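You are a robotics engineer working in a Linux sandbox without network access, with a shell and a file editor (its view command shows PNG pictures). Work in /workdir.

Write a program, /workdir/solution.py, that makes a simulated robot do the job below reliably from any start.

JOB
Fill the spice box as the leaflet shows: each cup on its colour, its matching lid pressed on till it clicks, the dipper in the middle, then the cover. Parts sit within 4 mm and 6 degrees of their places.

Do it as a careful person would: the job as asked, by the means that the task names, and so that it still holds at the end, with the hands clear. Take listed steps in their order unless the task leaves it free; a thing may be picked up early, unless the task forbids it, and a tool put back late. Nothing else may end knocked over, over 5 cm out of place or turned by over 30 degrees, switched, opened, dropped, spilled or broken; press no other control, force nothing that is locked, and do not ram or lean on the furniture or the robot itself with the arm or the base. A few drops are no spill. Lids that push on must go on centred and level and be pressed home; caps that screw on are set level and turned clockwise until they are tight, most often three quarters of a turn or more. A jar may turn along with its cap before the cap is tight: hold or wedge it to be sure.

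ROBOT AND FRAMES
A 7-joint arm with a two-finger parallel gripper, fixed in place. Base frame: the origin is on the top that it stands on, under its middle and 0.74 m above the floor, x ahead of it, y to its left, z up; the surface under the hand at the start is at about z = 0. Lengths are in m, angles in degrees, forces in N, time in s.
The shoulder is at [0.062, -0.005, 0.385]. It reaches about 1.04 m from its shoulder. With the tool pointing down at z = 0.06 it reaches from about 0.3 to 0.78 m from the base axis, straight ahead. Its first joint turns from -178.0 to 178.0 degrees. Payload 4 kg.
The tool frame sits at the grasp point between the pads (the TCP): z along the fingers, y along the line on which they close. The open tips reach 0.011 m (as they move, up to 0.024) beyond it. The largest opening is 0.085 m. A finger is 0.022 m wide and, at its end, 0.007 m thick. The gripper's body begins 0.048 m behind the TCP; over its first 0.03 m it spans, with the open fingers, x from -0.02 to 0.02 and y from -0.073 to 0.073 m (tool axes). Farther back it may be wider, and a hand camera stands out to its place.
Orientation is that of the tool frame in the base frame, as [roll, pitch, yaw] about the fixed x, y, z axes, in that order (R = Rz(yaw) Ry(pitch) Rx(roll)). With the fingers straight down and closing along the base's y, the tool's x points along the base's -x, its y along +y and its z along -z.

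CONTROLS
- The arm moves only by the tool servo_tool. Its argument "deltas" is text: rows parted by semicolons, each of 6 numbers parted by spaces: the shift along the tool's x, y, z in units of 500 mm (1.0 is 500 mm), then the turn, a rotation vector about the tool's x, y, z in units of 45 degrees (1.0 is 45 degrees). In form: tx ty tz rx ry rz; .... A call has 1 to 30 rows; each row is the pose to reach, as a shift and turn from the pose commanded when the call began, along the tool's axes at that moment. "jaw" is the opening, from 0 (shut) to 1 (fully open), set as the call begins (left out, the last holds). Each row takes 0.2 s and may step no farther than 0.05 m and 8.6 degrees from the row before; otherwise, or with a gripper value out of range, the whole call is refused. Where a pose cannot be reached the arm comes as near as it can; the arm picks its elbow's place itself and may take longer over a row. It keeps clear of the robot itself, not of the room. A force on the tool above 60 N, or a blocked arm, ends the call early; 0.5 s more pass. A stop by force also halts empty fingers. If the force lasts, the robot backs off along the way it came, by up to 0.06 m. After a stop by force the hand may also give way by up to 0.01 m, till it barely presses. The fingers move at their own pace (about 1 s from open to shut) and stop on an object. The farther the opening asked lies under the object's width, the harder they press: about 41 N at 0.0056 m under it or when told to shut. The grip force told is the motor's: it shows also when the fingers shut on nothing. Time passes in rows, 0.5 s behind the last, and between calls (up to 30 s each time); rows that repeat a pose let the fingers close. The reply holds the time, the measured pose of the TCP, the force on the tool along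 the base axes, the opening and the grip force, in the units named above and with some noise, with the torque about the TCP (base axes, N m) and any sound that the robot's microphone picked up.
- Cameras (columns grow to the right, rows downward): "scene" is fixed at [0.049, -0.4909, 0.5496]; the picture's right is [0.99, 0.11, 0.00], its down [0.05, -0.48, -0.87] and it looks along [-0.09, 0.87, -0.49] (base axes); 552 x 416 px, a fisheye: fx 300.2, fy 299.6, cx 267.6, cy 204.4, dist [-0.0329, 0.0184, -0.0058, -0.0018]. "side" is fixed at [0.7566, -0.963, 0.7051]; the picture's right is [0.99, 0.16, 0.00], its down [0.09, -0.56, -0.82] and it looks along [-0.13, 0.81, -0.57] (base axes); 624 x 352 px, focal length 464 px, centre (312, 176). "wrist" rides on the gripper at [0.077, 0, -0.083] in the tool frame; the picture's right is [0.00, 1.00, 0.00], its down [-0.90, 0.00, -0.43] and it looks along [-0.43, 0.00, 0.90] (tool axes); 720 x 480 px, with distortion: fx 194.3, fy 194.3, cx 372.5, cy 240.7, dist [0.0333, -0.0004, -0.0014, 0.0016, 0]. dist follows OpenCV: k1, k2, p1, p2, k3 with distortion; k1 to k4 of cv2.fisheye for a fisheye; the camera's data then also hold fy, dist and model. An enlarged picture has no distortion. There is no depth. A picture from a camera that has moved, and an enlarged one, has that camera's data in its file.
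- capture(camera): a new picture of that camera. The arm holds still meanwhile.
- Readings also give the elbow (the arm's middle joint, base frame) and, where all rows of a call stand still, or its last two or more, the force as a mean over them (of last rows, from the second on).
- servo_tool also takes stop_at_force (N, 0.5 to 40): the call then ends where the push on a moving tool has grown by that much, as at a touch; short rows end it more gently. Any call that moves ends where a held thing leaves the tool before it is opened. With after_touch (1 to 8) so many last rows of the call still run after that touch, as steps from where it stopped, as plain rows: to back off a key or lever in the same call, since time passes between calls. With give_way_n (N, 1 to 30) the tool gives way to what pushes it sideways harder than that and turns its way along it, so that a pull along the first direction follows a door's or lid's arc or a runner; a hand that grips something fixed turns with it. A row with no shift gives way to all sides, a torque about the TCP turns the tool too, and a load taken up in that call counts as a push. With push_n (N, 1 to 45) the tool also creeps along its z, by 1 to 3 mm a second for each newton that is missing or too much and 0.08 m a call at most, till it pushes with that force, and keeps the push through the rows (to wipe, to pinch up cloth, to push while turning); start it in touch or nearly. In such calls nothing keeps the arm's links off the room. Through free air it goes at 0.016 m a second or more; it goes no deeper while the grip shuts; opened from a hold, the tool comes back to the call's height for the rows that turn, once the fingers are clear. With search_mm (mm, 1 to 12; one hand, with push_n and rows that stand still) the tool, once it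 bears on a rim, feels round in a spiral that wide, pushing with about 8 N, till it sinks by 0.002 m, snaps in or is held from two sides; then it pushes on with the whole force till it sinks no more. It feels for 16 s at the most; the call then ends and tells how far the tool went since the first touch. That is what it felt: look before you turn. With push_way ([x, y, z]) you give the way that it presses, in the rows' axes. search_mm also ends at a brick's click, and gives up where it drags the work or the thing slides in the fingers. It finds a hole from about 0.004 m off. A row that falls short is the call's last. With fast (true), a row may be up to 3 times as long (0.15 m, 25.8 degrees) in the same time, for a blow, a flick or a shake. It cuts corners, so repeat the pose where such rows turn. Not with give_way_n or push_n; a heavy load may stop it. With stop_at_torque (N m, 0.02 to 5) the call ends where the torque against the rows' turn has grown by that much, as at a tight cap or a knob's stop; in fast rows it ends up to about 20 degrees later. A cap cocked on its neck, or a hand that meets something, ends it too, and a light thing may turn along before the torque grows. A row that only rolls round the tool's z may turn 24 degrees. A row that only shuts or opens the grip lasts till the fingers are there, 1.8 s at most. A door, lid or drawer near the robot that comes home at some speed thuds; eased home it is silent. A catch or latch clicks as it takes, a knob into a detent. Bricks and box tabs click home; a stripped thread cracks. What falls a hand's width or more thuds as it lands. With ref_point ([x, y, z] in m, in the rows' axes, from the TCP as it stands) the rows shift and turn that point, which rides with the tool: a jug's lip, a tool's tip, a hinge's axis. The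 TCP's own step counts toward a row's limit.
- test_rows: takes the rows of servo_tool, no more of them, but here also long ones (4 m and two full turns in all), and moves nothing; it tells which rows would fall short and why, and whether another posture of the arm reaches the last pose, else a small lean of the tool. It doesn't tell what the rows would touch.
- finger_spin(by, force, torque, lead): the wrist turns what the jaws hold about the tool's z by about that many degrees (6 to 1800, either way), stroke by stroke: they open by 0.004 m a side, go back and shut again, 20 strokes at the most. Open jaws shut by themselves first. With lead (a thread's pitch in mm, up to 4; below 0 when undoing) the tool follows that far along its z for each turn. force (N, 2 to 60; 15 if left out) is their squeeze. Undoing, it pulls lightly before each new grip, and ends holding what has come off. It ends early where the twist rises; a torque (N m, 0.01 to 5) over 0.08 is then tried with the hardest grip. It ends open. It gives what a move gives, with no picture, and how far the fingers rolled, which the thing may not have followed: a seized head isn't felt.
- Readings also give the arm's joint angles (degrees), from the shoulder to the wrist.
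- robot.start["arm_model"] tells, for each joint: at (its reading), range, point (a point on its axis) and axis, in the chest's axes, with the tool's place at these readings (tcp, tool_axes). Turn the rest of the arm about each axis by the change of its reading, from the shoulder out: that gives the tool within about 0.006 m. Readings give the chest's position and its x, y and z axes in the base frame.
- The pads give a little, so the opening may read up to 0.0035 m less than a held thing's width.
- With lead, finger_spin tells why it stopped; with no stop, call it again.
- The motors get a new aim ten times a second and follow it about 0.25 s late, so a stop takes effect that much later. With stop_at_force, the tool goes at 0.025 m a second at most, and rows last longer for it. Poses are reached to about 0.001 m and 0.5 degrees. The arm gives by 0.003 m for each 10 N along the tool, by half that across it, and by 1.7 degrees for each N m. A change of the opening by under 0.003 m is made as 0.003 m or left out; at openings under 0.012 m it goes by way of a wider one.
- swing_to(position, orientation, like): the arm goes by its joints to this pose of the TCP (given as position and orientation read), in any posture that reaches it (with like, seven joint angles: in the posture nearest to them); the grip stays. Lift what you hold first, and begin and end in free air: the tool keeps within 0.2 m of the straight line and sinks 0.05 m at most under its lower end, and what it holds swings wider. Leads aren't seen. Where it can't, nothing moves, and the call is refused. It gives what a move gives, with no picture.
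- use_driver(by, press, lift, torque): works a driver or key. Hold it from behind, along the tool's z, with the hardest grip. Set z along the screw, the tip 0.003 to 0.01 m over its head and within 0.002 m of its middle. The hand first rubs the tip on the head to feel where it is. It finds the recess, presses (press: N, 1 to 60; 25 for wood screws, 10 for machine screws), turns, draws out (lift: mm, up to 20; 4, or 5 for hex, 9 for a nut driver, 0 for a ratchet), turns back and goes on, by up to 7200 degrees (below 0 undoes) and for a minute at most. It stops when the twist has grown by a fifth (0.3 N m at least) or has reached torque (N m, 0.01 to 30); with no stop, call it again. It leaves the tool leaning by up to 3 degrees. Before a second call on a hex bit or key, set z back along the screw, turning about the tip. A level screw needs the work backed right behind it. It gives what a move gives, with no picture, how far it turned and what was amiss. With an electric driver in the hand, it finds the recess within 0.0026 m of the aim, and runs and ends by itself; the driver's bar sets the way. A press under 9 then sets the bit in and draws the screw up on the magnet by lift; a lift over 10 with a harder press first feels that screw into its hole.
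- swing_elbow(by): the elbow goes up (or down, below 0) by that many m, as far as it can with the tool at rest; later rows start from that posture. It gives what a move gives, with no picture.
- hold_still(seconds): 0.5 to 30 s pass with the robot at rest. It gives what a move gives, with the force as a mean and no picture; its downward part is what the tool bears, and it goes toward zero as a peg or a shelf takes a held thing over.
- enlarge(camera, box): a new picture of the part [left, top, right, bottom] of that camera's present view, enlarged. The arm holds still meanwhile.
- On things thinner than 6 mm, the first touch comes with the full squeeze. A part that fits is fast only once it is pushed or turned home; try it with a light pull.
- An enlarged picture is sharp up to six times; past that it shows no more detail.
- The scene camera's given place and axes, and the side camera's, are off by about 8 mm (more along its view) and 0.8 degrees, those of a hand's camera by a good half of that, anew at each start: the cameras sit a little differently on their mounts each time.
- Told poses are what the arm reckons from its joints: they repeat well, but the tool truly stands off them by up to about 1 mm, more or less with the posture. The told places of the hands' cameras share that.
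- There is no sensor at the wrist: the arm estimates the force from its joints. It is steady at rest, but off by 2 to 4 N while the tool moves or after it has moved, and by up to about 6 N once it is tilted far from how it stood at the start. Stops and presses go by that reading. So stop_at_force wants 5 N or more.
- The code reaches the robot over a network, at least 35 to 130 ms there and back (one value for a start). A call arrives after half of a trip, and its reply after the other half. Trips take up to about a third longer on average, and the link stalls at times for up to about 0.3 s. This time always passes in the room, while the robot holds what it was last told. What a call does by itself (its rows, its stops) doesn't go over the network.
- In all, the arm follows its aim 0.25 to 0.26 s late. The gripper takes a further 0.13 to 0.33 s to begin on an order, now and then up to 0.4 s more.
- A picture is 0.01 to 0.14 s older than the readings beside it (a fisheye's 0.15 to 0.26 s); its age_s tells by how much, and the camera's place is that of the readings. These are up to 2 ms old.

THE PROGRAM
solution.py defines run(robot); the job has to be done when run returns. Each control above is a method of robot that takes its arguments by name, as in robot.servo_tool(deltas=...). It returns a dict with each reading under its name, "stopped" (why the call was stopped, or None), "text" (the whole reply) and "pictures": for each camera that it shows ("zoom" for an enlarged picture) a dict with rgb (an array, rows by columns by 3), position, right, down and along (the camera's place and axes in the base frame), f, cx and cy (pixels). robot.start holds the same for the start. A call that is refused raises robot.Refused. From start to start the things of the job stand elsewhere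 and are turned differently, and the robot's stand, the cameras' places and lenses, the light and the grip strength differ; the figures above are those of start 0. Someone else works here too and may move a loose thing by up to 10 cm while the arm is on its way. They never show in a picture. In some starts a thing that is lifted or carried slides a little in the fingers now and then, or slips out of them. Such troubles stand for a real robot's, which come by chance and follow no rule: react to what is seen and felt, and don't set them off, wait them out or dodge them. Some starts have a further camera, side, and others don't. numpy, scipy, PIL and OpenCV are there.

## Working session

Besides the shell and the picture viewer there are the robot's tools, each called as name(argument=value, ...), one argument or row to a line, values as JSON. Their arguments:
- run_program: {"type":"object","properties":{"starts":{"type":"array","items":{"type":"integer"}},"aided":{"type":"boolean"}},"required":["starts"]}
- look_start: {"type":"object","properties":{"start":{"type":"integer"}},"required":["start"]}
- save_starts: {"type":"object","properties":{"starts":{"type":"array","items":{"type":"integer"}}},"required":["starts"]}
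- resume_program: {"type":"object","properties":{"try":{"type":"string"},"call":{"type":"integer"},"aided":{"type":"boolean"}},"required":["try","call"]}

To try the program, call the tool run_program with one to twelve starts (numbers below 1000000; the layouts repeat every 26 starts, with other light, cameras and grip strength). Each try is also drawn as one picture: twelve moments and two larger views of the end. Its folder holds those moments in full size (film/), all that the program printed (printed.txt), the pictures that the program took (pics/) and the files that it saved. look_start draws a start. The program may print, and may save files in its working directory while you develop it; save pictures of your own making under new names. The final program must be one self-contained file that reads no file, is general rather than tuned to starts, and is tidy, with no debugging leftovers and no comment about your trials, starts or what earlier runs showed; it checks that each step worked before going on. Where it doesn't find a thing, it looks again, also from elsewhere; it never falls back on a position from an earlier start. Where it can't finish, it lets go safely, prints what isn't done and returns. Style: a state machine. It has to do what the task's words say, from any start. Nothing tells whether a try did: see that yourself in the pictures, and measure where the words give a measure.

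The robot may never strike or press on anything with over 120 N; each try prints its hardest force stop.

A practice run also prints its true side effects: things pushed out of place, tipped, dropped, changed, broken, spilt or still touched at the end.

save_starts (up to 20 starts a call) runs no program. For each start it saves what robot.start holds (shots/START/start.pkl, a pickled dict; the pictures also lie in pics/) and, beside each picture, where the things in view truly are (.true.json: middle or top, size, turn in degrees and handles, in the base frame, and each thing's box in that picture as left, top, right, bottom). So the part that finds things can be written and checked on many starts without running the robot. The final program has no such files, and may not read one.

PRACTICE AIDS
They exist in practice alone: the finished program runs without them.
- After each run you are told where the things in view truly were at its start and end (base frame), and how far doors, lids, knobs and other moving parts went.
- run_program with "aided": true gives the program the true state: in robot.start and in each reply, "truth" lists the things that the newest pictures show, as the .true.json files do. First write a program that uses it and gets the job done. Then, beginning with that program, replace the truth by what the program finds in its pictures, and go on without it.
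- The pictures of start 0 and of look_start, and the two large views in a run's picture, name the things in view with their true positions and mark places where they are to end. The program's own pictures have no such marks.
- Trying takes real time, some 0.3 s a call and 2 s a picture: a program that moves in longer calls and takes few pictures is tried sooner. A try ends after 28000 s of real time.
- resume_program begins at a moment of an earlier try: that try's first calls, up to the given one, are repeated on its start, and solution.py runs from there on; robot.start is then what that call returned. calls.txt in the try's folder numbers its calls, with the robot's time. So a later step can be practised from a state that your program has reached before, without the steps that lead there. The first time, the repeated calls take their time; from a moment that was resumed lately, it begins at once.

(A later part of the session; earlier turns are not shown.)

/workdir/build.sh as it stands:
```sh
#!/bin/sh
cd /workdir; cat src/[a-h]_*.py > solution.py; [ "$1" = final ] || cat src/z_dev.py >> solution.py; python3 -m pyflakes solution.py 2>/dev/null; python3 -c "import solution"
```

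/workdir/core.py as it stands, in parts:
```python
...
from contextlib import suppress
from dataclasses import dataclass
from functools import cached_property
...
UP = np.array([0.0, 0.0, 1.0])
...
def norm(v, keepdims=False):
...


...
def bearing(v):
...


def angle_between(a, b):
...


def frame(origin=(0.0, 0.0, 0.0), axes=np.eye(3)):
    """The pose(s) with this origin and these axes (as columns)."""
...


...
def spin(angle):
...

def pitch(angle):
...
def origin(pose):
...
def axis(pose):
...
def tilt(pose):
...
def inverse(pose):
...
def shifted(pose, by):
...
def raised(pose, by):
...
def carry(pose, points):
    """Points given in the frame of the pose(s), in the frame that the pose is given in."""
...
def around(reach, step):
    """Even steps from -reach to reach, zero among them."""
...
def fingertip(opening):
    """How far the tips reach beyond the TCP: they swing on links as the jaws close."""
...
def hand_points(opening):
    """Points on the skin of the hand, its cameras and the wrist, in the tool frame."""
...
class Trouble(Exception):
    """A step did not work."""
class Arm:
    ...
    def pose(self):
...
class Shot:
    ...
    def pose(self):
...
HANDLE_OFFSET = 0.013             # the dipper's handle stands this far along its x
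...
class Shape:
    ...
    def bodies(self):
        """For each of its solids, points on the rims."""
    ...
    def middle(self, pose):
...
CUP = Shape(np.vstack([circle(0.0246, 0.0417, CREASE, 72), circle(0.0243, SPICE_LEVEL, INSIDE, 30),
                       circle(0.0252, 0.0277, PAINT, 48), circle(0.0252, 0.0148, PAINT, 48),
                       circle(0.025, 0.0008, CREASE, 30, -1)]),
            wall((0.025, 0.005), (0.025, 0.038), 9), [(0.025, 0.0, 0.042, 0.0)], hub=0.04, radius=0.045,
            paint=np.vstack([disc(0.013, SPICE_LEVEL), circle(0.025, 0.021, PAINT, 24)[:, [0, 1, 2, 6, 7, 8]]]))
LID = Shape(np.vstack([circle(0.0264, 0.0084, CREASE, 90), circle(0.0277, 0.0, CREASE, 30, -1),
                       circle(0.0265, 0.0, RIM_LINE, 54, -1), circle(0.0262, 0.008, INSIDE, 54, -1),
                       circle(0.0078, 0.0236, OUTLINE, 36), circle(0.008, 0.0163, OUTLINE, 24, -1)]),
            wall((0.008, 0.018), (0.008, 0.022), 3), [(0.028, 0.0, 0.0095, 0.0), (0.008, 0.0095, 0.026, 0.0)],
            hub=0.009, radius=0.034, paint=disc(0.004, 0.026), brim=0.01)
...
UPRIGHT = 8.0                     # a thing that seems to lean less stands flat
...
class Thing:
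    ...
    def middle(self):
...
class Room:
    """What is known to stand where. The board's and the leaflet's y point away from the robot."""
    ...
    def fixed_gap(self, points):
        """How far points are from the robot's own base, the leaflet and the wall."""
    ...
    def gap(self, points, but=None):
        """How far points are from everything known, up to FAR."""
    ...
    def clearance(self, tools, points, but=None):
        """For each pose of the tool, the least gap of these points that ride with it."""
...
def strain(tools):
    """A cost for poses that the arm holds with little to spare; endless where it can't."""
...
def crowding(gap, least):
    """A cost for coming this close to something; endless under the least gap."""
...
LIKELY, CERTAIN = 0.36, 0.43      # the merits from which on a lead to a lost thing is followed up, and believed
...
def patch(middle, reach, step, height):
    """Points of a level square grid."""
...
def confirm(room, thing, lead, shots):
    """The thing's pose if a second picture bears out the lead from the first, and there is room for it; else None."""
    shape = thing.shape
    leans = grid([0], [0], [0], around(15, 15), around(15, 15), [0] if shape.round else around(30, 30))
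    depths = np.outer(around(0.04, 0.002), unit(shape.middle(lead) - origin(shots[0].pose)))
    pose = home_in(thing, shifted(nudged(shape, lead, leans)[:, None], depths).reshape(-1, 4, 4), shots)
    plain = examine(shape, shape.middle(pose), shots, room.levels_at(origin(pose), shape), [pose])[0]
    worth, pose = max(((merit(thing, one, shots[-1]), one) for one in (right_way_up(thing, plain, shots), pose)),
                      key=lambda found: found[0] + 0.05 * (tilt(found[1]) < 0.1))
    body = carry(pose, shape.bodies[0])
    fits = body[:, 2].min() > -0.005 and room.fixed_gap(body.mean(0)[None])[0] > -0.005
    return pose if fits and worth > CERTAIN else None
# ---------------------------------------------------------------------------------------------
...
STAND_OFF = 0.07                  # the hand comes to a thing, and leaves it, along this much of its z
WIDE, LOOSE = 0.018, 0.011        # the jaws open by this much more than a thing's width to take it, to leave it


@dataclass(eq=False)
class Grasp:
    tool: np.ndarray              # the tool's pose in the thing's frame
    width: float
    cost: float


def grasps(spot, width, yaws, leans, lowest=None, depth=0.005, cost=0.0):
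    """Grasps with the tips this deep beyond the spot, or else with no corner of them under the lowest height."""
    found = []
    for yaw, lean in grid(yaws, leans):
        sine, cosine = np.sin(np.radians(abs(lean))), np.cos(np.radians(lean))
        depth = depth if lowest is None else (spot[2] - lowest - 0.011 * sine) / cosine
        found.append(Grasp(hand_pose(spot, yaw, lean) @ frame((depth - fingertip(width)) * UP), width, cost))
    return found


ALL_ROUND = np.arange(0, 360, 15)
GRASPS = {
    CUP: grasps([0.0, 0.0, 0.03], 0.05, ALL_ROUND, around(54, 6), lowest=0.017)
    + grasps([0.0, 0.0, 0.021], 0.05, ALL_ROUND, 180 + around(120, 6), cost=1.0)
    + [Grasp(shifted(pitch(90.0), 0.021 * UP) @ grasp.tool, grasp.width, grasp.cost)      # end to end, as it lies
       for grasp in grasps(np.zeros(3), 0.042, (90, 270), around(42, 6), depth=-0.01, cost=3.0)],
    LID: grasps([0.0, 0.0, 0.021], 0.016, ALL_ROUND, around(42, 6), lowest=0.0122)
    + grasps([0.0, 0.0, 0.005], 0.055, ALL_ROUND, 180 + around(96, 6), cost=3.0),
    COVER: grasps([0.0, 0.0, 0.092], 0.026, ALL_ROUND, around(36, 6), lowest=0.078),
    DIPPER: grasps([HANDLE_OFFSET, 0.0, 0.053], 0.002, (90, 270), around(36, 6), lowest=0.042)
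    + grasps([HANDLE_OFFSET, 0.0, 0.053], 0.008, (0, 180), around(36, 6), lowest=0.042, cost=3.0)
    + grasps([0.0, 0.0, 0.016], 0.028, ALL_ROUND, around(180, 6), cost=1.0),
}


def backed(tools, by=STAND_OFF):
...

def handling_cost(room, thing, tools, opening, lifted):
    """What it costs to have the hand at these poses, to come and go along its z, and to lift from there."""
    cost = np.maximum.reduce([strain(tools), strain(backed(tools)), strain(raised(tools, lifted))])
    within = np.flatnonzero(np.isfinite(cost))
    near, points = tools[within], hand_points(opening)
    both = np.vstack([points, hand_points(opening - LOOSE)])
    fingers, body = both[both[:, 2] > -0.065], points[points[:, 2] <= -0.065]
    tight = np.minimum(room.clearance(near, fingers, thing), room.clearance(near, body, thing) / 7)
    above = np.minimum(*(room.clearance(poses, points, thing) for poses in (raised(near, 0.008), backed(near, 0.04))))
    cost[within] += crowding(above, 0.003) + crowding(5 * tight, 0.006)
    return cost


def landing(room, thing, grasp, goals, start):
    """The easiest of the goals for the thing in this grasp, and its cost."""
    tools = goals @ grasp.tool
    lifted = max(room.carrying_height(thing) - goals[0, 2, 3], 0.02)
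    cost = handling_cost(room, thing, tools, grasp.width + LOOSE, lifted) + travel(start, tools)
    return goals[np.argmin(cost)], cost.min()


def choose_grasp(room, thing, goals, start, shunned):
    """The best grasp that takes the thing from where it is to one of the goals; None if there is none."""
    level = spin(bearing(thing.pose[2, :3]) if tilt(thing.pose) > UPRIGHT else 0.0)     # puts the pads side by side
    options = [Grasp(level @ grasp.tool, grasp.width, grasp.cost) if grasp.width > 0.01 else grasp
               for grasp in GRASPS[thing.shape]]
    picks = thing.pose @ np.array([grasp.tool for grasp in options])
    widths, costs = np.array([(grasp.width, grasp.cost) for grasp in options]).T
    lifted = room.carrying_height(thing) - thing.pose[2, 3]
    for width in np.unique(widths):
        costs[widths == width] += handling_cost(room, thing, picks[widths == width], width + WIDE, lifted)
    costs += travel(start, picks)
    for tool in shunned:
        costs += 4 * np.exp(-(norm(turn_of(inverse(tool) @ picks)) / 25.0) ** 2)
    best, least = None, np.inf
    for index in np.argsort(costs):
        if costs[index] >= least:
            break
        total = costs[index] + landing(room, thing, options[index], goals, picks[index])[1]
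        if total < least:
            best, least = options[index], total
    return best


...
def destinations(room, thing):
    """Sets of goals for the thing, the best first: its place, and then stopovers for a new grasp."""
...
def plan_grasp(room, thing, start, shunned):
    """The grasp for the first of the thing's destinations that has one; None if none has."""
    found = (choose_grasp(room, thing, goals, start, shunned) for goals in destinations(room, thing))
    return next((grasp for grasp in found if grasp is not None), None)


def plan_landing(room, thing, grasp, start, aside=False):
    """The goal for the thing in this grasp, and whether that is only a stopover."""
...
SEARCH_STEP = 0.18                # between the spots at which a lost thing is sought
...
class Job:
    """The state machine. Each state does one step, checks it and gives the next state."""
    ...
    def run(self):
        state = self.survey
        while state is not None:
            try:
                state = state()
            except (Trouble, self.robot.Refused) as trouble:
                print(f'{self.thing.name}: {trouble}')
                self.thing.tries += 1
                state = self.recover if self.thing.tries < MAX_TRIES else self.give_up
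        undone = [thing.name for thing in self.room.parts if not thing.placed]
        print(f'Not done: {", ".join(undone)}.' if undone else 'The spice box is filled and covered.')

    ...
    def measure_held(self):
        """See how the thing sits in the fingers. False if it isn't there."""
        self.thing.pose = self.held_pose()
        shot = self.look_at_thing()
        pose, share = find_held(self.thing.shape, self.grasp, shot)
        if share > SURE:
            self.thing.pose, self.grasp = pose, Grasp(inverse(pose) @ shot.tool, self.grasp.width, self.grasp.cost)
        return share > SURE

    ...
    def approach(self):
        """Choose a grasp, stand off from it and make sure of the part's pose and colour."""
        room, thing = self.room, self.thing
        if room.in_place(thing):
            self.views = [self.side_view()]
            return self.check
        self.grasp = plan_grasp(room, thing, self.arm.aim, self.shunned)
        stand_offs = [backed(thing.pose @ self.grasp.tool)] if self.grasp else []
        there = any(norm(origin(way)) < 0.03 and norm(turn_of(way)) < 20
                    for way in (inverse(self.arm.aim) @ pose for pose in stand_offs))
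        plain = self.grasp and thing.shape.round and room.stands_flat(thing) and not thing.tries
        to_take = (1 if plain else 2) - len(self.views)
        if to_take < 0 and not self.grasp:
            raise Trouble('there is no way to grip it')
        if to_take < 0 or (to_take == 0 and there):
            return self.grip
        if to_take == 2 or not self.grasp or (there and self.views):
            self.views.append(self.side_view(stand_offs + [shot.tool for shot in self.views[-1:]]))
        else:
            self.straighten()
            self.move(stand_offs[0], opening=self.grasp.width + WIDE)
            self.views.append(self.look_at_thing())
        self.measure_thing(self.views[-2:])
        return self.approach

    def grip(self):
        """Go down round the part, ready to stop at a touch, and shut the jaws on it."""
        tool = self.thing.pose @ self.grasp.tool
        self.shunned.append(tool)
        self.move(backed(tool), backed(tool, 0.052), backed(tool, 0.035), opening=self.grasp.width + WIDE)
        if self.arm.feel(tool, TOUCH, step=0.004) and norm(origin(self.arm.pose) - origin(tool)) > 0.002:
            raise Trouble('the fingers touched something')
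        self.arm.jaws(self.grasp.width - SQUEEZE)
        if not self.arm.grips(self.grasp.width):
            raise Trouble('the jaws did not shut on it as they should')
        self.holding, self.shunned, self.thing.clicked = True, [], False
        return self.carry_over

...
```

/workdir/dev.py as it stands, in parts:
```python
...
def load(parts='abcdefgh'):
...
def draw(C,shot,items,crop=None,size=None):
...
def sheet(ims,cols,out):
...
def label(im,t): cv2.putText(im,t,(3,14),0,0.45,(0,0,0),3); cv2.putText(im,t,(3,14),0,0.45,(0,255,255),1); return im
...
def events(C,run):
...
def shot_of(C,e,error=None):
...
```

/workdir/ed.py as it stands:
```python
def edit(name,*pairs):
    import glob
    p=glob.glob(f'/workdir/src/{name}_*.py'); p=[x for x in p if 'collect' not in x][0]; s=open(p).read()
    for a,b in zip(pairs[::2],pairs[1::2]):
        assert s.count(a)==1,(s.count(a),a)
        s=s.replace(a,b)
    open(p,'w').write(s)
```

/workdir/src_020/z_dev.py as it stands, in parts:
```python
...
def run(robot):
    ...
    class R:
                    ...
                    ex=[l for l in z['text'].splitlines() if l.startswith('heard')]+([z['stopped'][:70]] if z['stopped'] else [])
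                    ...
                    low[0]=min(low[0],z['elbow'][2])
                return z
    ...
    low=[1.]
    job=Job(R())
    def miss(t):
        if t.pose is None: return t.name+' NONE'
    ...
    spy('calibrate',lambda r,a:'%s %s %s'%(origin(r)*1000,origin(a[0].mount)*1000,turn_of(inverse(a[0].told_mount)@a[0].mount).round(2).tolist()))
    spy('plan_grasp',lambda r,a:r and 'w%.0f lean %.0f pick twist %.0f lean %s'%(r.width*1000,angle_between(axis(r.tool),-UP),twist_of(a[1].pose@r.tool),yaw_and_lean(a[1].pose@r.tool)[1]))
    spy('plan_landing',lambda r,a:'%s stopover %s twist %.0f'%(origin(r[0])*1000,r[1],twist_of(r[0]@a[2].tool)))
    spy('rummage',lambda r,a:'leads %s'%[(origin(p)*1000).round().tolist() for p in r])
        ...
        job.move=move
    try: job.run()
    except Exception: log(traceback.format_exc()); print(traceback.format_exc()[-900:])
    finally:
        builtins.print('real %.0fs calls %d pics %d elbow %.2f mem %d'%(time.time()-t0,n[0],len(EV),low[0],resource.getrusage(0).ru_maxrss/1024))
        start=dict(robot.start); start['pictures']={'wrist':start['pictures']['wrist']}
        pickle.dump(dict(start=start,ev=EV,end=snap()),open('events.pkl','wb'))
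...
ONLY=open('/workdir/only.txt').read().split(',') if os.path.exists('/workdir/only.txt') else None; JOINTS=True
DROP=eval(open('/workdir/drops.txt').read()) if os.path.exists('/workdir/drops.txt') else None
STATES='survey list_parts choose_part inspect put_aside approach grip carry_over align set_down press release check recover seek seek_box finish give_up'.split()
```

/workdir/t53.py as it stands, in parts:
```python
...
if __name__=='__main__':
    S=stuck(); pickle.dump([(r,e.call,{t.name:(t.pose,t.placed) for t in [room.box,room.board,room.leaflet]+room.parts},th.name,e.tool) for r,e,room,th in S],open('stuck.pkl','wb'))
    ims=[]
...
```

```bash
cd /workdir; python3 - <<'E'
from dev import *
C=load(); last=None; ims=[]
for e in events(C,'019_start16'):
    if e.call>120 and e.poses['black cup'][0] is not None:
        r=[(e.truth[k]['centre'],e.truth[k]['tilt']) for k in('pepper cup','spice box')]
        if r!=last: print(e.call,e.state,e.thing,r,(C.origin(e.poses['black cup'][0])*1000).round(1),round(C.tilt(e.poses['black cup'][0]),1))
        last=r
        if e.state=='align' and e.thing=='black lid' and len(ims)<4 and e.call in(259,271,283,316,328):
            p=e.poses['black cup'][0]; print('  ',e.call,r,(C.origin(p)*1000).round(1))
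            ims.append(label(draw(C,shot_of(C,e),[(C.CUP,p,(255,0,255))],crop=(C.CUP.middle(p),0.04),size=330),str(e.call)))
sheet(ims[:3],3,'v/a.png')
E
```

```text
130 inspect black cup [([0.503, -0.045, 0.037], 90), ([0.349, -0.067, 0.024], 0)] [524.5 -43.2  37.2] 90.1
141 align black cup [([0.575, 0.009, 0.083], 89), ([0.349, -0.067, 0.024], 0)] [596.3  15.2  83.7] 90.0
147 approach black cup [([0.577, 0.01, 0.037], 90), ([0.349, -0.067, 0.024], 0)] [596.5  15.2  36.7] 90.0
155 align black cup [([0.412, -0.064, 0.105], 178), ([0.349, -0.067, 0.024], 0)] [411.8 -63.7  83.9] 0.2
156 align black cup [([0.412, -0.063, 0.105], 178), ([0.349, -0.067, 0.024], 0)] [411.8 -63.7  83.9] 0.2
161 release black cup [([0.412, -0.064, 0.045], 180), ([0.349, -0.067, 0.024], 0)] [410.8 -63.7  24. ] 0.0
   259 [([0.412, -0.064, 0.045], 180), ([0.349, -0.067, 0.024], 0)] [410.2 -64.2  23.6]
268 recover black lid [([0.413, -0.064, 0.045], 180), ([0.35, -0.067, 0.024], 0)] [412.7 -63.4  23.6] 1.8
   271 [([0.413, -0.064, 0.045], 180), ([0.35, -0.067, 0.024], 0)] [412.7 -63.4  23.6]
280 recover black lid [([0.413, -0.063, 0.045], 180), ([0.35, -0.067, 0.024], 0)] [413.7 -63.2  23.6] 1.8
   283 [([0.413, -0.063, 0.045], 180), ([0.35, -0.067, 0.024], 0)] [413.7 -63.2  23.6]
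292 recover black lid [([0.413, -0.064, 0.045], 180), ([0.35, -0.067, 0.024], 0)] [412.1 -63.4  23.6] 1.8
   316 [([0.413, -0.064, 0.045], 180), ([0.35, -0.067, 0.024], 0)] [412.4 -64.1  24. ]
325 recover black lid [([0.413, -0.064, 0.045], 180), ([0.351, -0.067, 0.024], 0)] [412.6 -63.6  24. ] 0.0
337 recover black lid [([0.414, -0.064, 0.045], 180), ([0.351, -0.067, 0.024], 0)] [413.  -63.7  24. ] 0.0
361 recover black lid [([0.415, -0.064, 0.045], 180), ([0.351, -0.067, 0.024], 0)] [414.6 -63.6  24. ] 0.0
373 recover black lid [([0.415, -0.064, 0.045], 180), ([0.352, -0.067, 0.024], 0)] [414.9 -63.9  24. ] 0.0
397 recover black lid [([0.415, -0.065, 0.045], 180), ([0.352, -0.067, 0.024], 0)] [415.5 -63.8  24. ] 0.0
409 recover black lid [([0.415, -0.065, 0.045], 180), ([0.353, -0.067, 0.024], 0)] [415.4 -64.6  24. ] 0.0
```

```bash
cd /workdir; python3 - <<'E'
from ed import edit
edit('a','from dataclasses import dataclass','from dataclasses import dataclass, replace')
edit('g','''WIDE, LOOSE = 0.018, 0.011        # the jaws open by this much more than a thing's width to take it, to leave it
''','''WIDE, LOOSE = 0.018, 0.011        # the jaws open by this much more than a thing's width to take it, to leave it
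SNUG, LEAST_OPENING = 0.006, 0.0125                             # to take it in a tight spot
''',
'''    width: float
    cost: float

''','''    width: float
    cost: float
    play: float = WIDE

    @property
    def opening(self):
        return max(self.width + self.play, LEAST_OPENING)

    def moved(self, change):
        return replace(self, tool=change @ self.tool)

''',
'''    + [Grasp(shifted(pitch(90.0), 0.021 * UP) @ grasp.tool, grasp.width, grasp.cost)      # end to end, as it lies
''','''    + [grasp.moved(shifted(pitch(90.0), 0.021 * UP))            # end to end, as it lies
''',
'''    + grasps([0.0, 0.0, 0.005], 0.055, ALL_ROUND, 180 + around(96, 6), cost=3.0),
''','''    + grasps([0.0, 0.0, 0.005], 0.055, ALL_ROUND, 180 + around(96, 6), cost=3.0)
    + [grasp.moved(spin(side)) for side in np.arange(0, 360, 6)                # by its skirt, from below
       for grasp in grasps([0.0, 0.026, 0.001], 0.0035, (0, 180), [180], cost=5.0)],
''',
'''def handling_cost(room, thing, tools, opening, lifted):
''','''def handling_cost(room, thing, tools, width, opening, lifted):
''','hand_points(opening - LOOSE)','hand_points(width)',
'handling_cost(room, thing, tools, grasp.width + LOOSE, lifted)','handling_cost(room, thing, tools, grasp.width, grasp.width + LOOSE, lifted)',
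'def choose_grasp(room, thing, goals, start, shunned):','def choose_grasp(room, thing, goals, start, shunned, play):',
'''    options = [Grasp(level @ grasp.tool, grasp.width, grasp.cost) if grasp.width > 0.01 else grasp
               for grasp in GRASPS[thing.shape]]
''','''    options = [replace(grasp.moved(level) if grasp.width > 0.01 else grasp, play=play) for grasp in GRASPS[thing.shape]]
''',
'''    for width in np.unique(widths):
        costs[widths == width] += handling_cost(room, thing, picks[widths == width], width + WIDE, lifted)
''','''    for width, opening in {grasp.width: grasp.opening for grasp in options}.items():
        costs[widths == width] += handling_cost(room, thing, picks[widths == width], width, opening, lifted)
''',
'''    found = (choose_grasp(room, thing, goals, start, shunned) for goals in destinations(room, thing))
''','''    found = (choose_grasp(room, thing, goals, start, shunned, play)
             for play in (WIDE, SNUG) for goals in destinations(room, thing))
''')
edit('h','Grasp(inverse(pose) @ shot.tool, self.grasp.width, self.grasp.cost)','replace(self.grasp, tool=inverse(pose) @ shot.tool)',
'stand_offs[0], opening=self.grasp.width + WIDE','stand_offs[0], opening=self.grasp.opening','backed(tool, 0.035), opening=self.grasp.width + WIDE','backed(tool, 0.035), opening=self.grasp.opening')
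edit('f','''    """The thing's pose if a second picture bears out the lead from the first, and there is room for it; else None."""''',
'''    """The thing's pose if a second picture bears out the lead from the first, and it can rest there; else None."""''',
'''    body = carry(pose, shape.bodies[0])
    fits = body[:, 2].min() > -0.005 and room.fixed_gap(body.mean(0)[None])[0] > -0.005
    return pose if fits and worth > CERTAIN else None''','''    body = carry(pose, shape.bodies[0])
    fits = body[:, 2].min() > -0.005 and room.fixed_gap(body.mean(0)[None])[0] > -0.005
    return pose if fits and worth > CERTAIN and room.gap(carry(pose, shape.skin)).min() < 0.01 else None''')
E
cat > t54.py <<'E'
from dev import *
C=load(); from core import *
for run,call,poses,name,tool in pickle.load(open('stuck.pkl','rb')):
    room=Room()
    for t in [room.box,room.board,room.leaflet]+room.parts: t.pose,t.placed=poses[t.name]
    th=next(t for t in room.parts if t.name==name); t0=time.time()
    g=plan_grasp(room,th,tool,[]); t0=time.time()-t0
    print(run,call,name,'t%.0f'%tilt(th.pose),'off %.1f'%(1000*norm((th.middle-room.box.middle)[:2])),'lids',sum(l.placed for l in room.lids),g and ('w%.1f'%(g.width*1000),g.play,'lean %.0f'%angle_between(axis(th.pose@g.tool),-UP)),'%.1fs'%t0)
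    if g: goal,st=plan_landing(room,th,g,th.pose@g.tool); print('    land t%.0f'%tilt(goal),st)
    if not g:
        for w in sorted({x.width for x in GRASPS[th.shape]}):
            level=spin(bearing(th.pose[2,:3]) if tilt(th.pose)>UPRIGHT else 0.0)
            o=[replace(x.moved(level) if w>0.01 else x,play=SNUG) for x in GRASPS[th.shape] if x.width==w]
            T=th.pose@np.array([x.tool for x in o]); ok=np.isfinite(np.maximum(strain(T),strain(backed(T)))); T=T[ok]
            if not len(T): continue
            pts=hand_points(o[0].opening); f,b=pts[pts[:,2]>-0.065],pts[pts[:,2]<=-0.065]
            A=np.array([room.clearance(T,f,th),room.clearance(T,b,th)/7,room.clearance(raised(T,0.008),pts,th),room.clearance(backed(T,0.04),pts,th)])*1000
            i=np.argmax(A[:2].min(0)); print('    w',w,A[:,i].round(1),'lean %.0f'%angle_between(axis(T[i]),-UP))
E
OMP_NUM_THREADS=1 python3 t54.py
```

```text
019_start14 178 red lid t179 off 4.5 lids 1 ('w3.5', 0.006, 'lean 1') 6.2s
    land t179 True
019_start14 448 red lid t179 off 4.5 lids 4 None 6.7s
    w 0.0035 [ 1.8  7.1  1.9 15. ] lean 1
    w 0.055 [-1.4  6.4 -1.9 12.2] lean 1
019_start22 231 green lid t177 off 3.8 lids 3 None 7.0s
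    w 0.0035 [ 1.1  7.1  1.1 20.1] lean 3
    w 0.055 [-2.4  3.5 -2.3  2.6] lean 28
019_start22 1217 green lid t177 off 4.3 lids 4 None 7.2s
    w 0.0035 [-0.1  7.1 -0.5 18.1] lean 3
    w 0.055 [-2.4  5.1 -3.5 10.6] lean 9
019_start20 585 green lid t142 off 147.1 lids 4 ('w55.0', 0.018, 'lean 47') 2.1s
    land t48 True
019_start1 257 dipper t32 off 27.4 lids 5 None 3.1s
    w 0.002 [-2.5  7.1  0.2 22.8] lean 32
    w 0.008 [-1.5  7.1 -0.  18.9] lean 29
    w 0.028 [-6.8  5.1 -5.3 -3.8] lean 27
019_start9 423 white lid t45 off 16.8 lids 1 ('w16.0', 0.006, 'lean 23') 0.6s
    land t0 False
019_start16 253 black lid t34 off 110.7 lids 4 ('w16.0', 0.018, 'lean 22') 1.0s
    land t2 False
019_start11 235 yellow lid t44 off 17.9 lids 0 ('w16.0', 0.018, 'lean 17') 0.6s
    land t0 False
```

```bash
cd /workdir; python3 - <<'E'
from ed import edit
edit('g','''SNUG, LEAST_OPENING = 0.006, 0.0125                             # to take it in a tight spot
''','''SNUG = 0.006                      # and to take it in a tight spot, where the fingers may brush its neighbours
LEAST_OPENING = 0.0125            # the jaws go to a narrower one by way of a wider one
''',
'''def handling_cost(room, thing, tools, width, opening, lifted):
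''','''def handling_cost(room, thing, tools, grasp, lifted):
''',
'''    near, points = tools[within], hand_points(opening)
    both = np.vstack([points, hand_points(width)])
''','''    near, points = tools[within], hand_points(grasp.opening)
    both, brush = np.vstack([points, hand_points(grasp.width)]), 0.002 * (grasp.play == SNUG)
''',
'crowding(above, 0.003) + crowding(5 * tight, 0.006)','crowding(above + 2 * brush, 0.003) + crowding(5 * (tight + brush), 0.006)',
'handling_cost(room, thing, tools, grasp.width, grasp.width + LOOSE, lifted)','handling_cost(room, thing, tools, replace(grasp, play=LOOSE), lifted)',
'''    for width, opening in {grasp.width: grasp.opening for grasp in options}.items():
        costs[widths == width] += handling_cost(room, thing, picks[widths == width], width, opening, lifted)
''','''    for width, grasp in {grasp.width: grasp for grasp in options}.items():
        costs[widths == width] += handling_cost(room, thing, picks[widths == width], grasp, lifted)
''',
'''    + grasps([HANDLE_OFFSET, 0.0, 0.053], 0.008,''','''    + grasps([HANDLE_OFFSET, 0.0, 0.056], 0.002, (90, 270), around(48, 6), cost=4.0)
    + grasps([HANDLE_OFFSET, 0.0, 0.056], 0.008, (0, 180), around(48, 6), cost=6.0)
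    + grasps([HANDLE_OFFSET, 0.0, 0.053], 0.008,''')
edit('h','''        thing.tries += 1
        raise Trouble('it is not to be seen')''','''        thing.tries += 2
        raise Trouble('it is not to be seen')''')
s=open('src/z_dev.py').read()
s=s.replace("    job=Job(R())\n","""    if RESUME: D=pickle.load(open(f'/workdir/runs/{RESUME[0]}/events.pkl','rb')); R.start=D['start']
    job=Job(R())
""")
s=s.replace("    try: job.run()\n","""    if RESUME:
        e=next(e for e in D['ev'] if e['call']==RESUME[1]); job.arm.reply=robot.start; job.arm.aim=job.arm.pose
        job.eye.mount=job.eye.told_mount@e['error']; job.eye.calibrated=True; job.in_doubt=True
        for t in [job.room.box,job.room.board,job.room.leaflet]+job.room.parts:
            t.pose,t.placed=e['poses'][t.name]; t.clicked=t.placed and t.shape is LID
            if t.pose is None: t.lost_at=t.shape.middle([x for x in D['ev'] if x['call']<e['call'] and x['poses'][t.name][0] is not None][-1]['poses'][t.name][0]); t.tries=1
            if t.name in RESUME[2]: t.lost_at=np.array(RESUME[2][t.name])
        job.survey=job.choose_part
    try: job.run()
""")
s=s.replace("start=dict(robot.start); start","start=dict(R.start); start")
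s=s.replace("DROP=eval(","RESUME=eval(open('/workdir/resume.txt').read()) if os.path.exists('/workdir/resume.txt') else None\nDROP=eval(")
s=s.replace("'w%.0f lean %.0f pick twist %.0f lean %s'%(r.width*1000,","'w%.0f+%.0f lean %.0f pick twist %.0f lean %s'%(r.width*1000,r.play*1000,")
s=s.replace("'%s stopover %s twist %.0f'%(origin(r[0])*1000,","'%s t%.0f stopover %s twist %.0f'%(origin(r[0])*1000,tilt(r[0]),")
open('src/z_dev.py','w').write(s)
E
OMP_NUM_THREADS=1 python3 t54.py; for r in 14 22 20 1 9 11 16; do echo $r $(grep -A12 '^DROP' runs/019_start$r/log.txt | grep 'DROP\|SEEK' | sed 's/ [0-9]*s t=[0-9]* SEEK.*//; s/ [0-9]* [0-9]*$//' | tr '\n' ' '); done; sed -n 174,179p runs/019_start14/calls.txt | cut -c1-100
```

```text
019_start14 178 red lid t179 off 4.5 lids 1 ('w3.5', 0.006, 'lean 1') 6.2s
    land t179 True
019_start14 448 red lid t179 off 4.5 lids 4 ('w3.5', 0.006, 'lean 1') 6.4s
    land t179 True
019_start22 231 green lid t177 off 3.8 lids 3 ('w3.5', 0.006, 'lean 3') 6.7s
    land t177 True
019_start22 1217 green lid t177 off 4.3 lids 4 ('w3.5', 0.006, 'lean 3') 7.3s
    land t177 True
019_start20 585 green lid t142 off 147.1 lids 4 ('w55.0', 0.018, 'lean 47') 2.0s
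    land t48 True
019_start1 257 dipper t32 off 27.4 lids 5 ('w2.0', 0.006, 'lean 32') 2.3s
    land t0 False
019_start9 423 white lid t45 off 16.8 lids 1 ('w16.0', 0.006, 'lean 23') 0.6s
    land t0 False
019_start16 253 black lid t34 off 110.7 lids 4 ('w16.0', 0.018, 'lean 22') 1.0s
    land t2 False
019_start11 235 yellow lid t44 off 17.9 lids 0 ('w16.0', 0.018, 'lean 17') 0.6s
    land t0 False
14 DROP yellow cup #40 DROP black cup #126 DROP yellow lid #144 DROP red lid #176 DROP white lid #291 DROP green lid #321
22 DROP yellow cup #37 DROP red lid #178 DROP green lid #229
20 DROP yellow lid #114 DROP green lid #207
1 DROP yellow cup #40 DROP red lid #147 DROP black lid #209 DROP dipper #242
9 DROP red cup #58 DROP red lid #165 DROP white lid #413
11 DROP white cup #69 DROP yellow lid #220
16 DROP white cup #71 DROP black cup #123 DROP black lid #245
174 440.3 s servo_tool
175 443.3 s servo_tool
176 444.5 s servo_tool
177 447.3 s servo_tool
178 447.3 s enlarge
179 461.8 s servo_tool
```

```bash
cd /workdir; python3 - <<'E'
from ed import edit
edit('g','''def grasps(spot, width, yaws, leans, lowest=None, depth=0.005, cost=0.0):''','''def grasps(spot, width, yaws, leans, lowest=None, depth=0.005, cost=0.0, play=WIDE):''',
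'''@ frame((depth - fingertip(width)) * UP), width, cost))''','''@ frame((depth - fingertip(width)) * UP), width, cost, play))''',
'    play: float = WIDE\n','    play: float                   # WIDE or SNUG\n',
'[180], cost=5.0)]','[180], cost=5.0, play=SNUG)]',
'''    + grasps([HANDLE_OFFSET, 0.0, 0.056], 0.002, (90, 270), around(48, 6), cost=4.0)
    + grasps([HANDLE_OFFSET, 0.0, 0.056], 0.008, (0, 180), around(48, 6), cost=6.0)
''','',
'''    + grasps([0.0, 0.0, 0.016], 0.028, ALL_ROUND, around(180, 6), cost=1.0),
''','''    + grasps([0.0, 0.0, 0.016], 0.028, ALL_ROUND, around(180, 6), cost=1.0)
    + grasps([HANDLE_OFFSET, 0.0, 0.056], 0.002, (90, 270), around(48, 6), cost=1.0, play=SNUG)
    + grasps([HANDLE_OFFSET, 0.0, 0.056], 0.008, (0, 180), around(48, 6), cost=4.0, play=SNUG),
''',
'''    options = [replace(grasp.moved(level) if grasp.width > 0.01 else grasp, play=play) for grasp in GRASPS[thing.shape]]
''','''    options = [replace(grasp.moved(level) if grasp.width > 0.01 else grasp, play=play)
               for grasp in GRASPS[thing.shape] if play <= grasp.play]
''')
E
OMP_NUM_THREADS=1 python3 t54.py | grep -v land | cut -c1-100; echo "('019_start14',178,{})" > resume.txt; echo "red lid" | tr -d '\n' > only.txt; ./build.sh; python3 - <<'E'
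from dev import *
C=load()
for r,c in((22,229),(20,207),(1,242),(9,165),(11,69),(16,123)): print(r,[e.call for e in events(C,f'019_start{r}') if e.call>=c][:2])
E
```

```text
019_start14 178 red lid t179 off 4.5 lids 1 ('w3.5', 0.006, 'lean 1') 6.3s
019_start14 448 red lid t179 off 4.5 lids 4 ('w3.5', 0.006, 'lean 1') 6.9s
019_start22 231 green lid t177 off 3.8 lids 3 ('w3.5', 0.006, 'lean 3') 6.7s
019_start22 1217 green lid t177 off 4.3 lids 4 ('w3.5', 0.006, 'lean 3') 6.4s
019_start20 585 green lid t142 off 147.1 lids 4 ('w55.0', 0.018, 'lean 47') 1.4s
019_start1 257 dipper t32 off 27.4 lids 5 ('w2.0', 0.006, 'lean 32') 2.4s
019_start9 423 white lid t45 off 16.8 lids 1 ('w16.0', 0.006, 'lean 23') 0.7s
019_start16 253 black lid t34 off 110.7 lids 4 ('w16.0', 0.018, 'lean 22') 1.2s
019_start11 235 yellow lid t44 off 17.9 lids 0 ('w16.0', 0.018, 'lean 17') 0.7s
22 [231, 233]
20 [209, 211]
1 [245, 248]
9 [167, 170]
11 [71, 73]
16 [126, 128]
```

resume_program(
  try="019_start14",
  call=178,
  aided=true,
)

```text
start 14: the program ran to its end; ended at 1079 s after 216 calls; force stops 0; side effects: none; picture: runs/021_start14/film.png
truly, at the start (base frame, m): spice box middle [0.286, 0.196, 0.024], turned -91.0 degrees; chilli cup middle [0.49, 0.603, 0.021], turned -85.0 degrees; turmeric cup middle [0.289, 0.366, 0.033], turned 89.0 degrees; pepper cup middle [0.381, 0.364, 0.033], turned 89.0 degrees; cardamom cup middle [0.458, 0.515, 0.021], turned -25.0 degrees; salt cup middle [0.383, 0.451, 0.033], turned 89.0 degrees; brass dipper middle [0.327, 0.685, 0.03], turned 106.0 degrees; spice box cover middle [0.281, -0.059, 0.062], turned 89.0 degrees; red knobbed lid middle [0.199, 0.455, 0.025], turned 89.0 degrees; yellow knobbed lid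 middle [0.209, 0.666, 0.025], turned -45.0 degrees; black knobbed lid middle [0.12, 0.469, 0.013], turned -7.0 degrees; green knobbed lid middle [0.275, 0.445, 0.025], turned -92.0 degrees; white knobbed lid middle [0.143, 0.361, 0.023], turned 35.0 degrees; pale work board middle [0.287, 0.241, 0.006], turned -91.0 degrees; spice box leaflet middle [0.572, 0.199, 0.133], turned -93.0 degrees
truly, at the end (base frame, m): spice box middle [0.286, 0.196, 0.024], turned -91.0 degrees; chilli cup middle [0.35, 0.195, 0.045], turned -101.0 degrees; turmeric cup middle [0.304, 0.138, 0.045], turned 11.0 degrees; pepper cup middle [0.235, 0.16, 0.045], turned 72.0 degrees; cardamom cup middle [0.237, 0.234, 0.045], turned -21.0 degrees; salt cup middle [0.306, 0.256, 0.045], turned 86.0 degrees; brass dipper middle [0.327, 0.685, 0.03], turned 106.0 degrees; spice box cover middle [0.281, -0.059, 0.062], turned 89.0 degrees; red knobbed lid middle [0.35, 0.195, 0.072], turned 112.0 degrees; yellow knobbed lid middle [0.304, 0.138, 0.072], turned -87.0 degrees; black knobbed lid middle [0.235, 0.16, 0.072], turned -53.0 degrees; green knobbed lid middle [0.237, 0.234, 0.072], turned -108.0 degrees; white knobbed lid middle [0.306, 0.256, 0.072], turned -17.0 degrees; pale work board middle [0.287, 0.241, 0.006], turned -91.0 degrees; spice box leaflet middle [0.572, 0.199, 0.133], turned -93.0 degrees
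truly, parts that move: light switch rocker turns from -7 (shut) to 7 (open) degrees: 7 at the start, 7 to 7 on the way, 7 at the end
red lid: the arm was stopped on its way (stopped in row 9: the held thing left the tool; the commanded pose is now the measured one)
red lid: it is not where it was
Not done: dipper, cover.
real 2095s calls 216 pics 75 elbow 0.44 mem 397
```

```bash
cd /workdir; cat > br.sh <<'E'
#!/bin/sh
# brief log of one thing
awk -v T="[$2]" '/^#[0-9]+ /{on=index($0,T)>0} on' runs/$1/log.txt | grep -v 'J#\|CHOOSE\|examine\|  fit \|rummage\|RECOVER\|APPROACH\|ALIGN\|SET_DOWN\|RELEASE\|CARRY_OV\|PRINT\|INSPECT\|unplaced' | sed 's/ F \[.*\] op/ op/; s/stopped in row.*force.*//; s/  */ /g' | uniq | cut -c1-${3:-120}
E
chmod +x br.sh; ./br.sh 021_start14 "red lid" | grep -v '^ #.* 0\.[0-9] \(8.0\)\? *$' | head -75
```

```text
#0 0s t=447 SEEK [red lid]
 confirm None truth [([0.283, 0.193, 0.037], 180, 0)]
 confirm [282.3 194.2 49.6] t179 truth [([0.283, 0.193, 0.037], 180, 0)]
 red lid [282.3 194.2 49.6] t178.5 ERR [-0.4 1.1 -0.4] t180 y118.0 
 plan_grasp w4+6 lean 180 pick twist 84 lean [-0.8 1.3 0. ]
 red lid [282.6 193.6 48.5] t178.9 ERR [-0.3 0.8 -1.5] t180 y118.0 
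 plan_grasp w4+6 lean 180 pick twist -39 lean [ 0.8 -0.8 0. ]
 red lid [282.6 193.5 49. ] t179.0 ERR [-0.2 0.6 -1. ] t180 y118.0 
 plan_grasp w4+6 lean 180 pick twist -39 lean [ 0.2 -1. 0. ]
 red lid [282.6 193.5 49. ] t179.0 ERR [-0.2 0.6 -1. ] t180 y118.0 
#91 834s t=731 GRIP [red lid]
 #94 [279.3 219.3 67.5] op 4.4 36.5 
 plan_landing [380.1 381.2 38.1] t179 stopover True twist -15
 #96 [341.3 383.2 121.5] op 0.0 32.4 stopped in row 9: the held thing left the tool; the commanded pose is 
 !! Trouble('the arm was stopped on its way (stopped in row 9: the held thing left the tool; the commanded pose is now t
#96 906s t=749 SEEK [red lid]
 confirm [357. 367.8 37.7] t179 truth [([0.356, 0.367, 0.025], 180, 0)]
 red lid [357. 367.8 37.7] t178.6 ERR [ 0.9 0.6 -0.3] t180 y146.0 
 plan_grasp w55+18 lean 144 pick twist 37 lean [ 1. 37. 0.]
 red lid [356.4 367.1 35.1] t174.4 ERR [-0.8 -0.2 -2.9] t180 y146.0 
 plan_grasp w55+18 lean 126 pick twist -82 lean [ -1.6 -48.6 0. ]
 red lid [356.5 367. 35.4] t174.3 ERR [-0.7 -0.2 -2.5] t180 y146.0 
 plan_grasp w55+18 lean 126 pick twist -84 lean [ -1.7 -48.5 0. ]
 red lid [356.5 367. 35.4] t174.3 ERR [-0.7 -0.2 -2.5] t180 y146.0 
#106 1126s t=803 GRIP [red lid]
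 #109 [345.4 368. 40. ] op 55.6 31.1 
 plan_landing [377. 389.8 39.9] t90 stopover True twist 44
 find_held [387.5 362.2 102.8] t96.7 y-172 share 0.74 slid [-0.7 0.3 0.1] turn [-0.1 6.9 -0.1]
 plan_landing [377. 389.8 39.6] t90 stopover True twist 42
 #115 [375.4 394.1 51.8] op 55.6 31.0 8.0 
 short 0.4 lateral [0.2 0.3]
 plan_grasp w16+18 lean 42 pick twist 91 lean [ -0. -48. 0.]
 !! Trouble('it is not where it was')
#169 1775s t=952 SEEK [red lid]
 confirm None truth [([0.392, 0.34, 0.026], 142, 0)]
 confirm [395.4 334. 37.4] t142 truth [([0.392, 0.34, 0.026], 142, 0)]
 red lid [395.4 334. 37.4] t141.8 ERR [0.6 1.5 1.2] t142 y-116.0 
 plan_grasp w55+18 lean 102 pick twist 47 lean [-0. 39.8 0. ]
 red lid [395. 333.7 36.6] t142.2 ERR [0.1 1.1 0.4] t142 y-116.0 
 plan_grasp w55+18 lean 102 pick twist 47 lean [ 0. 40.2 0. ]
 red lid [394.6 333.6 36.1] t142.2 ERR [-0.2 1.1 -0.1] t142 y-116.0 
 plan_grasp w55+18 lean 102 pick twist 47 lean [ 0. 40.2 0. ]
 red lid [394.6 333.6 36.1] t142.2 ERR [-0.2 1.1 -0.1] t142 y-116.0 
#186 1918s t=1013 GRIP [red lid]
 #189 [390.5 345.4 43.4] op 55.6 31.8 
 plan_landing [202.9 477. 32.8] t48 stopover True twist 56
 find_held [210.4 448.3 103.4] t46.9 y109 share 0.65 slid [-0.1 0.4 -0.1] turn [ 0. 0.9 -0.1]
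 plan_landing [202.9 477. 32.8] t48 stopover True twist 55
 #194 [204.5 468.7 44.9] op 55.6 30.8 8.0 
 short -0.1 lateral [-0. -0.1]
 plan_grasp w16+18 lean 24 pick twist 23 lean [-0. 24. 0.]
 red lid [205.9 468.7 22.8] t3.8 ERR [ 1. 2.9 10.8] t0 y146.0 
 plan_grasp w16+18 lean 0 pick twist -9 lean [ 1.8 -3.3 0. ]
 red lid [204.4 465.1 12. ] t0.0 ERR [-0.6 0.1 0. ] t0 y146.0 
 plan_grasp w16+18 lean 0 pick twist -10 lean [0. 0. 0.]
 red lid [204.4 465.1 12. ] t0.0 ERR [-0.6 0.1 0. ] t0 y146.0 
#201 2008s t=1049 GRIP [red lid]
 #204 [204.6 465.2 48.7] op 15.5 24.9 
 plan_landing [349.3 195.1 59. ] t0 stopover False twist -5
 find_held [323.6 180.1 103. ] t0.7 y74 share 0.73 slid [-0.1 0. -0.7] turn [-0.4 0.2 0. ]
 plan_landing [348.5 195.1 59. ] t0 stopover False twist -5
 #210 [349.2 196.2 96.8] op 15.5 24.7 8.0 
 short 1.7 lateral [0.7 1.2]
#210 2055s t=1069 PRESS [red lid]
 #211 [349.4 196.4 95.3] op 15.5 24.9 18.0 
 #212 [349.4 196.1 93.9] op 15.5 24.7 30.0 heard: snap 
 short -1.2
#215 2089s t=1077 CHECK [red lid]
#215 2090s t=1077 FINISH [red lid]
```

```bash
cd /workdir; python3 tl.py 021_start14; grep -v 'J#' runs/021_start14/log.txt | grep 'SEEK\|rummage\|confirm\|PRINT\|APPROACH' | cut -c1-130 | sed 's/\.0//g; s/ truth.*//' | uniq -w 12 | head -30
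```

```text
021_start14 0 plain: 
  red lid: -x10 #0R(t179/180 z37) the_arm_was_stopped_on_its@94 #96R(t179/180 z25) lost@167 - #169R(t142/142 z26)
#0 0s t=447 SEEK [red lid]
      rummage leads [[203, 308, 48], [263, 279, 18], [239, 276, 24], [269, 284, 21], [277, 293, 5], 
      confirm None
      rummage leads [[285, 298, 45], [263, 284, 25], [266, 288, 31], [317, 286, 33], [319, 296, 50],
      confirm None
      rummage leads [[470, 359, 19], [514, 415, 25], [487, 336, 3], [483, 328, -6], [517, 408, 51], 
      confirm None
      rummage leads [[113, 249, 93], [-97, 601, 29], [113, 257, 91], [-94, 482, 33], [-102, 396, 19]
      confirm None
      rummage leads [[100, 95, 9], [266, 276, 9], [101, 103, 17], [101, 87, 16], [402, 236, 67], [28
      confirm None
      rummage leads [[262, 824, 21], [297, 823, 23], [282, 824, 21], [78, 848, 19], [71, 847, 12], [
      confirm None
      rummage leads [[-85, 107, 10], [131, 68, 11], [130, 76, 16], [-87, 149, 21], [204, 241, 30], [
      confirm None
      rummage leads [[512, 421, 45], [510, 422, 46], [513, 421, 46], [471, 412, 58], [530, 415, 21],
      confirm None
      rummage leads [[121, 521, 25], [120, 532, 27], [139, 636, 6], [134, 637, 11], [134, 553, 10], 
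      confirm None
      rummage leads [[282, 195, 46], [97, 37, 64], [102, -66, 57], [132, 20, 29], [301, 4, 22], [114
      confirm [282.3 194.2  49.6] t179
#87 743s t=710 APPROACH [red lid]
#89 791s t=722 APPROACH [red lid]
#91 827s t=731 APPROACH [red lid]
PRINT red lid: the arm was stopped on its way (stopped in row 9: the held thing left the tool; the commanded pose is now the measu
#96 906s t=749 SEEK [red lid]
      rummage leads [[358, 369, 35], [475, 375, 18], [310, 283, 18], [505, 327, -1], [506, 361, 19],
      confirm [357.  367.8  37.7] t179
#102 987s t=769 APPROACH [red lid]
#104 1047s t=785 APPROACH [red lid]
```

```bash
cd /workdir; python3 - <<'E'
from ed import edit
edit('h','''        spots = np.vstack([[*last[:2], 0.03], patch(last, 0.6, SEARCH_STEP, 0.03)])
''','''        spots = np.vstack([[*last[:2], 0.03], room.box.middle, patch(last, 0.6, SEARCH_STEP, 0.03)])
''')
E
echo "('019_start22',231,{})" > resume.txt; echo "green lid" | tr -d '\n' > only.txt; ./build.sh
```

```text
(no output)
```

resume_program(
  try="019_start22",
  call=231,
  aided=true,
)

```text
start 22: the program ran to its end; ended at 1117 s after 175 calls; force stops 0; side effects: none; picture: runs/022_start22/film.png
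truly, at the start (base frame, m): spice box middle [0.396, 0.001, 0.024], turned 30.0 degrees; chilli cup middle [0.735, 0.182, 0.033], turned -24.0 degrees; turmeric cup middle [0.534, 0.107, 0.033], turned 45.0 degrees; pepper cup middle [0.622, 0.03, 0.033], turned 43.0 degrees; cardamom cup middle [0.805, 0.148, 0.027], turned 48.0 degrees; salt cup middle [0.66, 0.103, 0.033], turned 45.0 degrees; brass dipper middle [0.785, 0.321, 0.03], turned 119.0 degrees; spice box cover middle [0.233, -0.194, 0.062], turned 45.0 degrees; red knobbed lid middle [0.552, 0.289, 0.025], turned -55.0 degrees; yellow knobbed lid middle [0.673, 0.248, 0.025], turned 126.0 degrees; black knobbed lid middle [0.653, 0.377, 0.025], turned -132.0 degrees; green knobbed lid middle [0.595, 0.168, 0.025], turned 45.0 degrees; white knobbed lid middle [0.447, 0.226, 0.023], turned 144.0 degrees; pale work board middle [0.445, 0.018, 0.006], turned -135.0 degrees; spice box leaflet middle [0.633, -0.174, 0.133], turned -137.0 degrees
truly, at the end (base frame, m): spice box middle [0.396, 0.001, 0.024], turned 30.0 degrees; chilli cup middle [0.366, 0.054, 0.045], turned -24.0 degrees; turmeric cup middle [0.439, 0.047, 0.045], turned 22.0 degrees; pepper cup middle [0.454, -0.024, 0.045], turned 85.0 degrees; cardamom cup middle [0.389, -0.06, 0.045], turned -145.0 degrees; salt cup middle [0.336, -0.012, 0.045], turned 29.0 degrees; brass dipper middle [0.785, 0.321, 0.03], turned 119.0 degrees; spice box cover middle [0.233, -0.194, 0.062], turned 45.0 degrees; red knobbed lid middle [0.366, 0.054, 0.072], turned -74.0 degrees; yellow knobbed lid middle [0.439, 0.047, 0.072], turned 110.0 degrees; black knobbed lid middle [0.454, -0.024, 0.072], turned -176.0 degrees; green knobbed lid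 middle [0.389, -0.06, 0.072], turned -13.0 degrees; white knobbed lid middle [0.336, -0.012, 0.072], turned 99.0 degrees; pale work board middle [0.446, 0.018, 0.006], turned -135.0 degrees; spice box leaflet middle [0.633, -0.174, 0.133], turned -137.0 degrees
truly, parts that move: light switch rocker turns from -7 (shut) to 7 (open) degrees: 7 at the start, 7 to 7 on the way, 7 at the end
green lid: it is not where it was
green lid: it is not where it was
green lid: it is not where it was
green lid: it is not where it was
Not done: dipper, cover.
real 1642s calls 175 pics 63 elbow 0.35 mem 412
```

```bash
cd /workdir; python3 tl.py 022_start22; ./br.sh 022_start22 "green lid" 105 | grep -v '^ #.* 0\.[0-9] \(8.0\)\? *$' | grep -v 'plan_grasp\|find_held\|short\|confirm None' | uniq -w 20 | head -42
```

```text
022_start22 0 plain: 
  green lid: -x6 #0R(t176/180 z37) lost@99 #101R(t142/142 z26) lost@107 #110R(t142/142 z26) lost@114 #116R(t141/142 z26) lost@121 - #123R(t142/142 z26)
#0 0s t=599 SEEK [green lid]
 confirm [399.4 -0.4 50.4] t176 truth [([0.4, 0.001, 0.037], 180, 0)]
 green lid [399.4 -0.4 50.4] t176.5 ERR [ 0.1 -1.1 0.4] t180 y101.0 
 green lid [399.7 1.6 48.4] t179.1 ERR [-0.3 0.4 -1.6] t180 y101.0 
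#57 536s t=778 GRIP [green lid]
 #60 [410.3 -20.6 70. ] op 4.5 37.8 
 plan_landing [509. 210.7 38.4] t177 stopover True twist 17
 plan_landing [508.9 209.7 38.7] t174 stopover True twist 13
 #65 [524.8 188.9 54.8] op 4.8 37.8 8.0 
 green lid [506.3 212.6 39.6] t174.0 ERR [ 1.1 -0. 1.6] t180 y109.0 
 green lid [506.2 212.8 37.4] t172.9 ERR [-0. -0.2 -0.5] t180 y109.0 
#74 744s t=839 GRIP [green lid]
 #77 [494.4 217.6 41.4] op 56.0 39.9 
 plan_landing [596.2 188.1 39.9] t90 stopover True twist -14
 plan_landing [524.1 233.7 39.9] t90 stopover True twist 44
 #82 [523.8 239.8 48.6] op 55.2 38.0 8.0 
 !! Trouble('it is not where it was')
#101 985s t=907 SEEK [green lid]
 confirm [510.4 175. 36.3] t142 truth [([0.513, 0.182, 0.026], 142, 0)]
 green lid [510.4 175. 36.3] t142.0 ERR [1.3 0. 0.1] t142 y-152.0 
 !! Trouble('it is not where it was')
#110 1057s t=934 SEEK [green lid]
 confirm [510.7 174.3 36.6] t142 truth [([0.513, 0.182, 0.026], 142, 0)]
 green lid [510.7 174.3 36.6] t142.2 ERR [ 1.4 -0.6 0.3] t142 y-152.0 
 !! Trouble('it is not where it was')
#116 1128s t=957 SEEK [green lid]
 confirm [509.7 174.3 34. ] t141 truth [([0.513, 0.182, 0.026], 142, 0)]
 green lid [509.7 174.3 34. ] t141.4 ERR [ 0.7 -0.6 -2.1] t142 y-152.0 
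 !! Trouble('it is not where it was')
#123 1203s t=981 SEEK [green lid]
 confirm [509.9 174.7 35.8] t142 truth [([0.513, 0.182, 0.026], 142, 0)]
 green lid [509.9 174.7 35.8] t142.1 ERR [ 0.4 -0.1 -0.5] t142 y-152.0 
 green lid [510. 174.5 37.4] t141.7 ERR [ 0.7 -0.3 1.2] t142 y-152.0 
 green lid [509.7 175.2 35.7] t141.9 ERR [ 0.5 0.3 -0.5] t142 y-152.0 
#144 1389s t=1043 GRIP [green lid]
 #147 [516.4 186.2 43.6] op 56.0 39.8 
 plan_landing [516.8 225.2 32.7] t48 stopover True twist -55
 #153 [508.7 225.9 45.6] op 56.0 40.0 8.0 
 green lid [505.9 223.6 12. ] t0.0 ERR [ 0.9 -0.4 0. ] t0 y23.0 
 green lid [505.7 223.6 12. ] t0.0 ERR [ 0.7 -0.4 0. ] t0 y23.0 
#160 1527s t=1085 GRIP [green lid]
 #163 [505.4 224.1 48.7] op 16.0 41.0 
```

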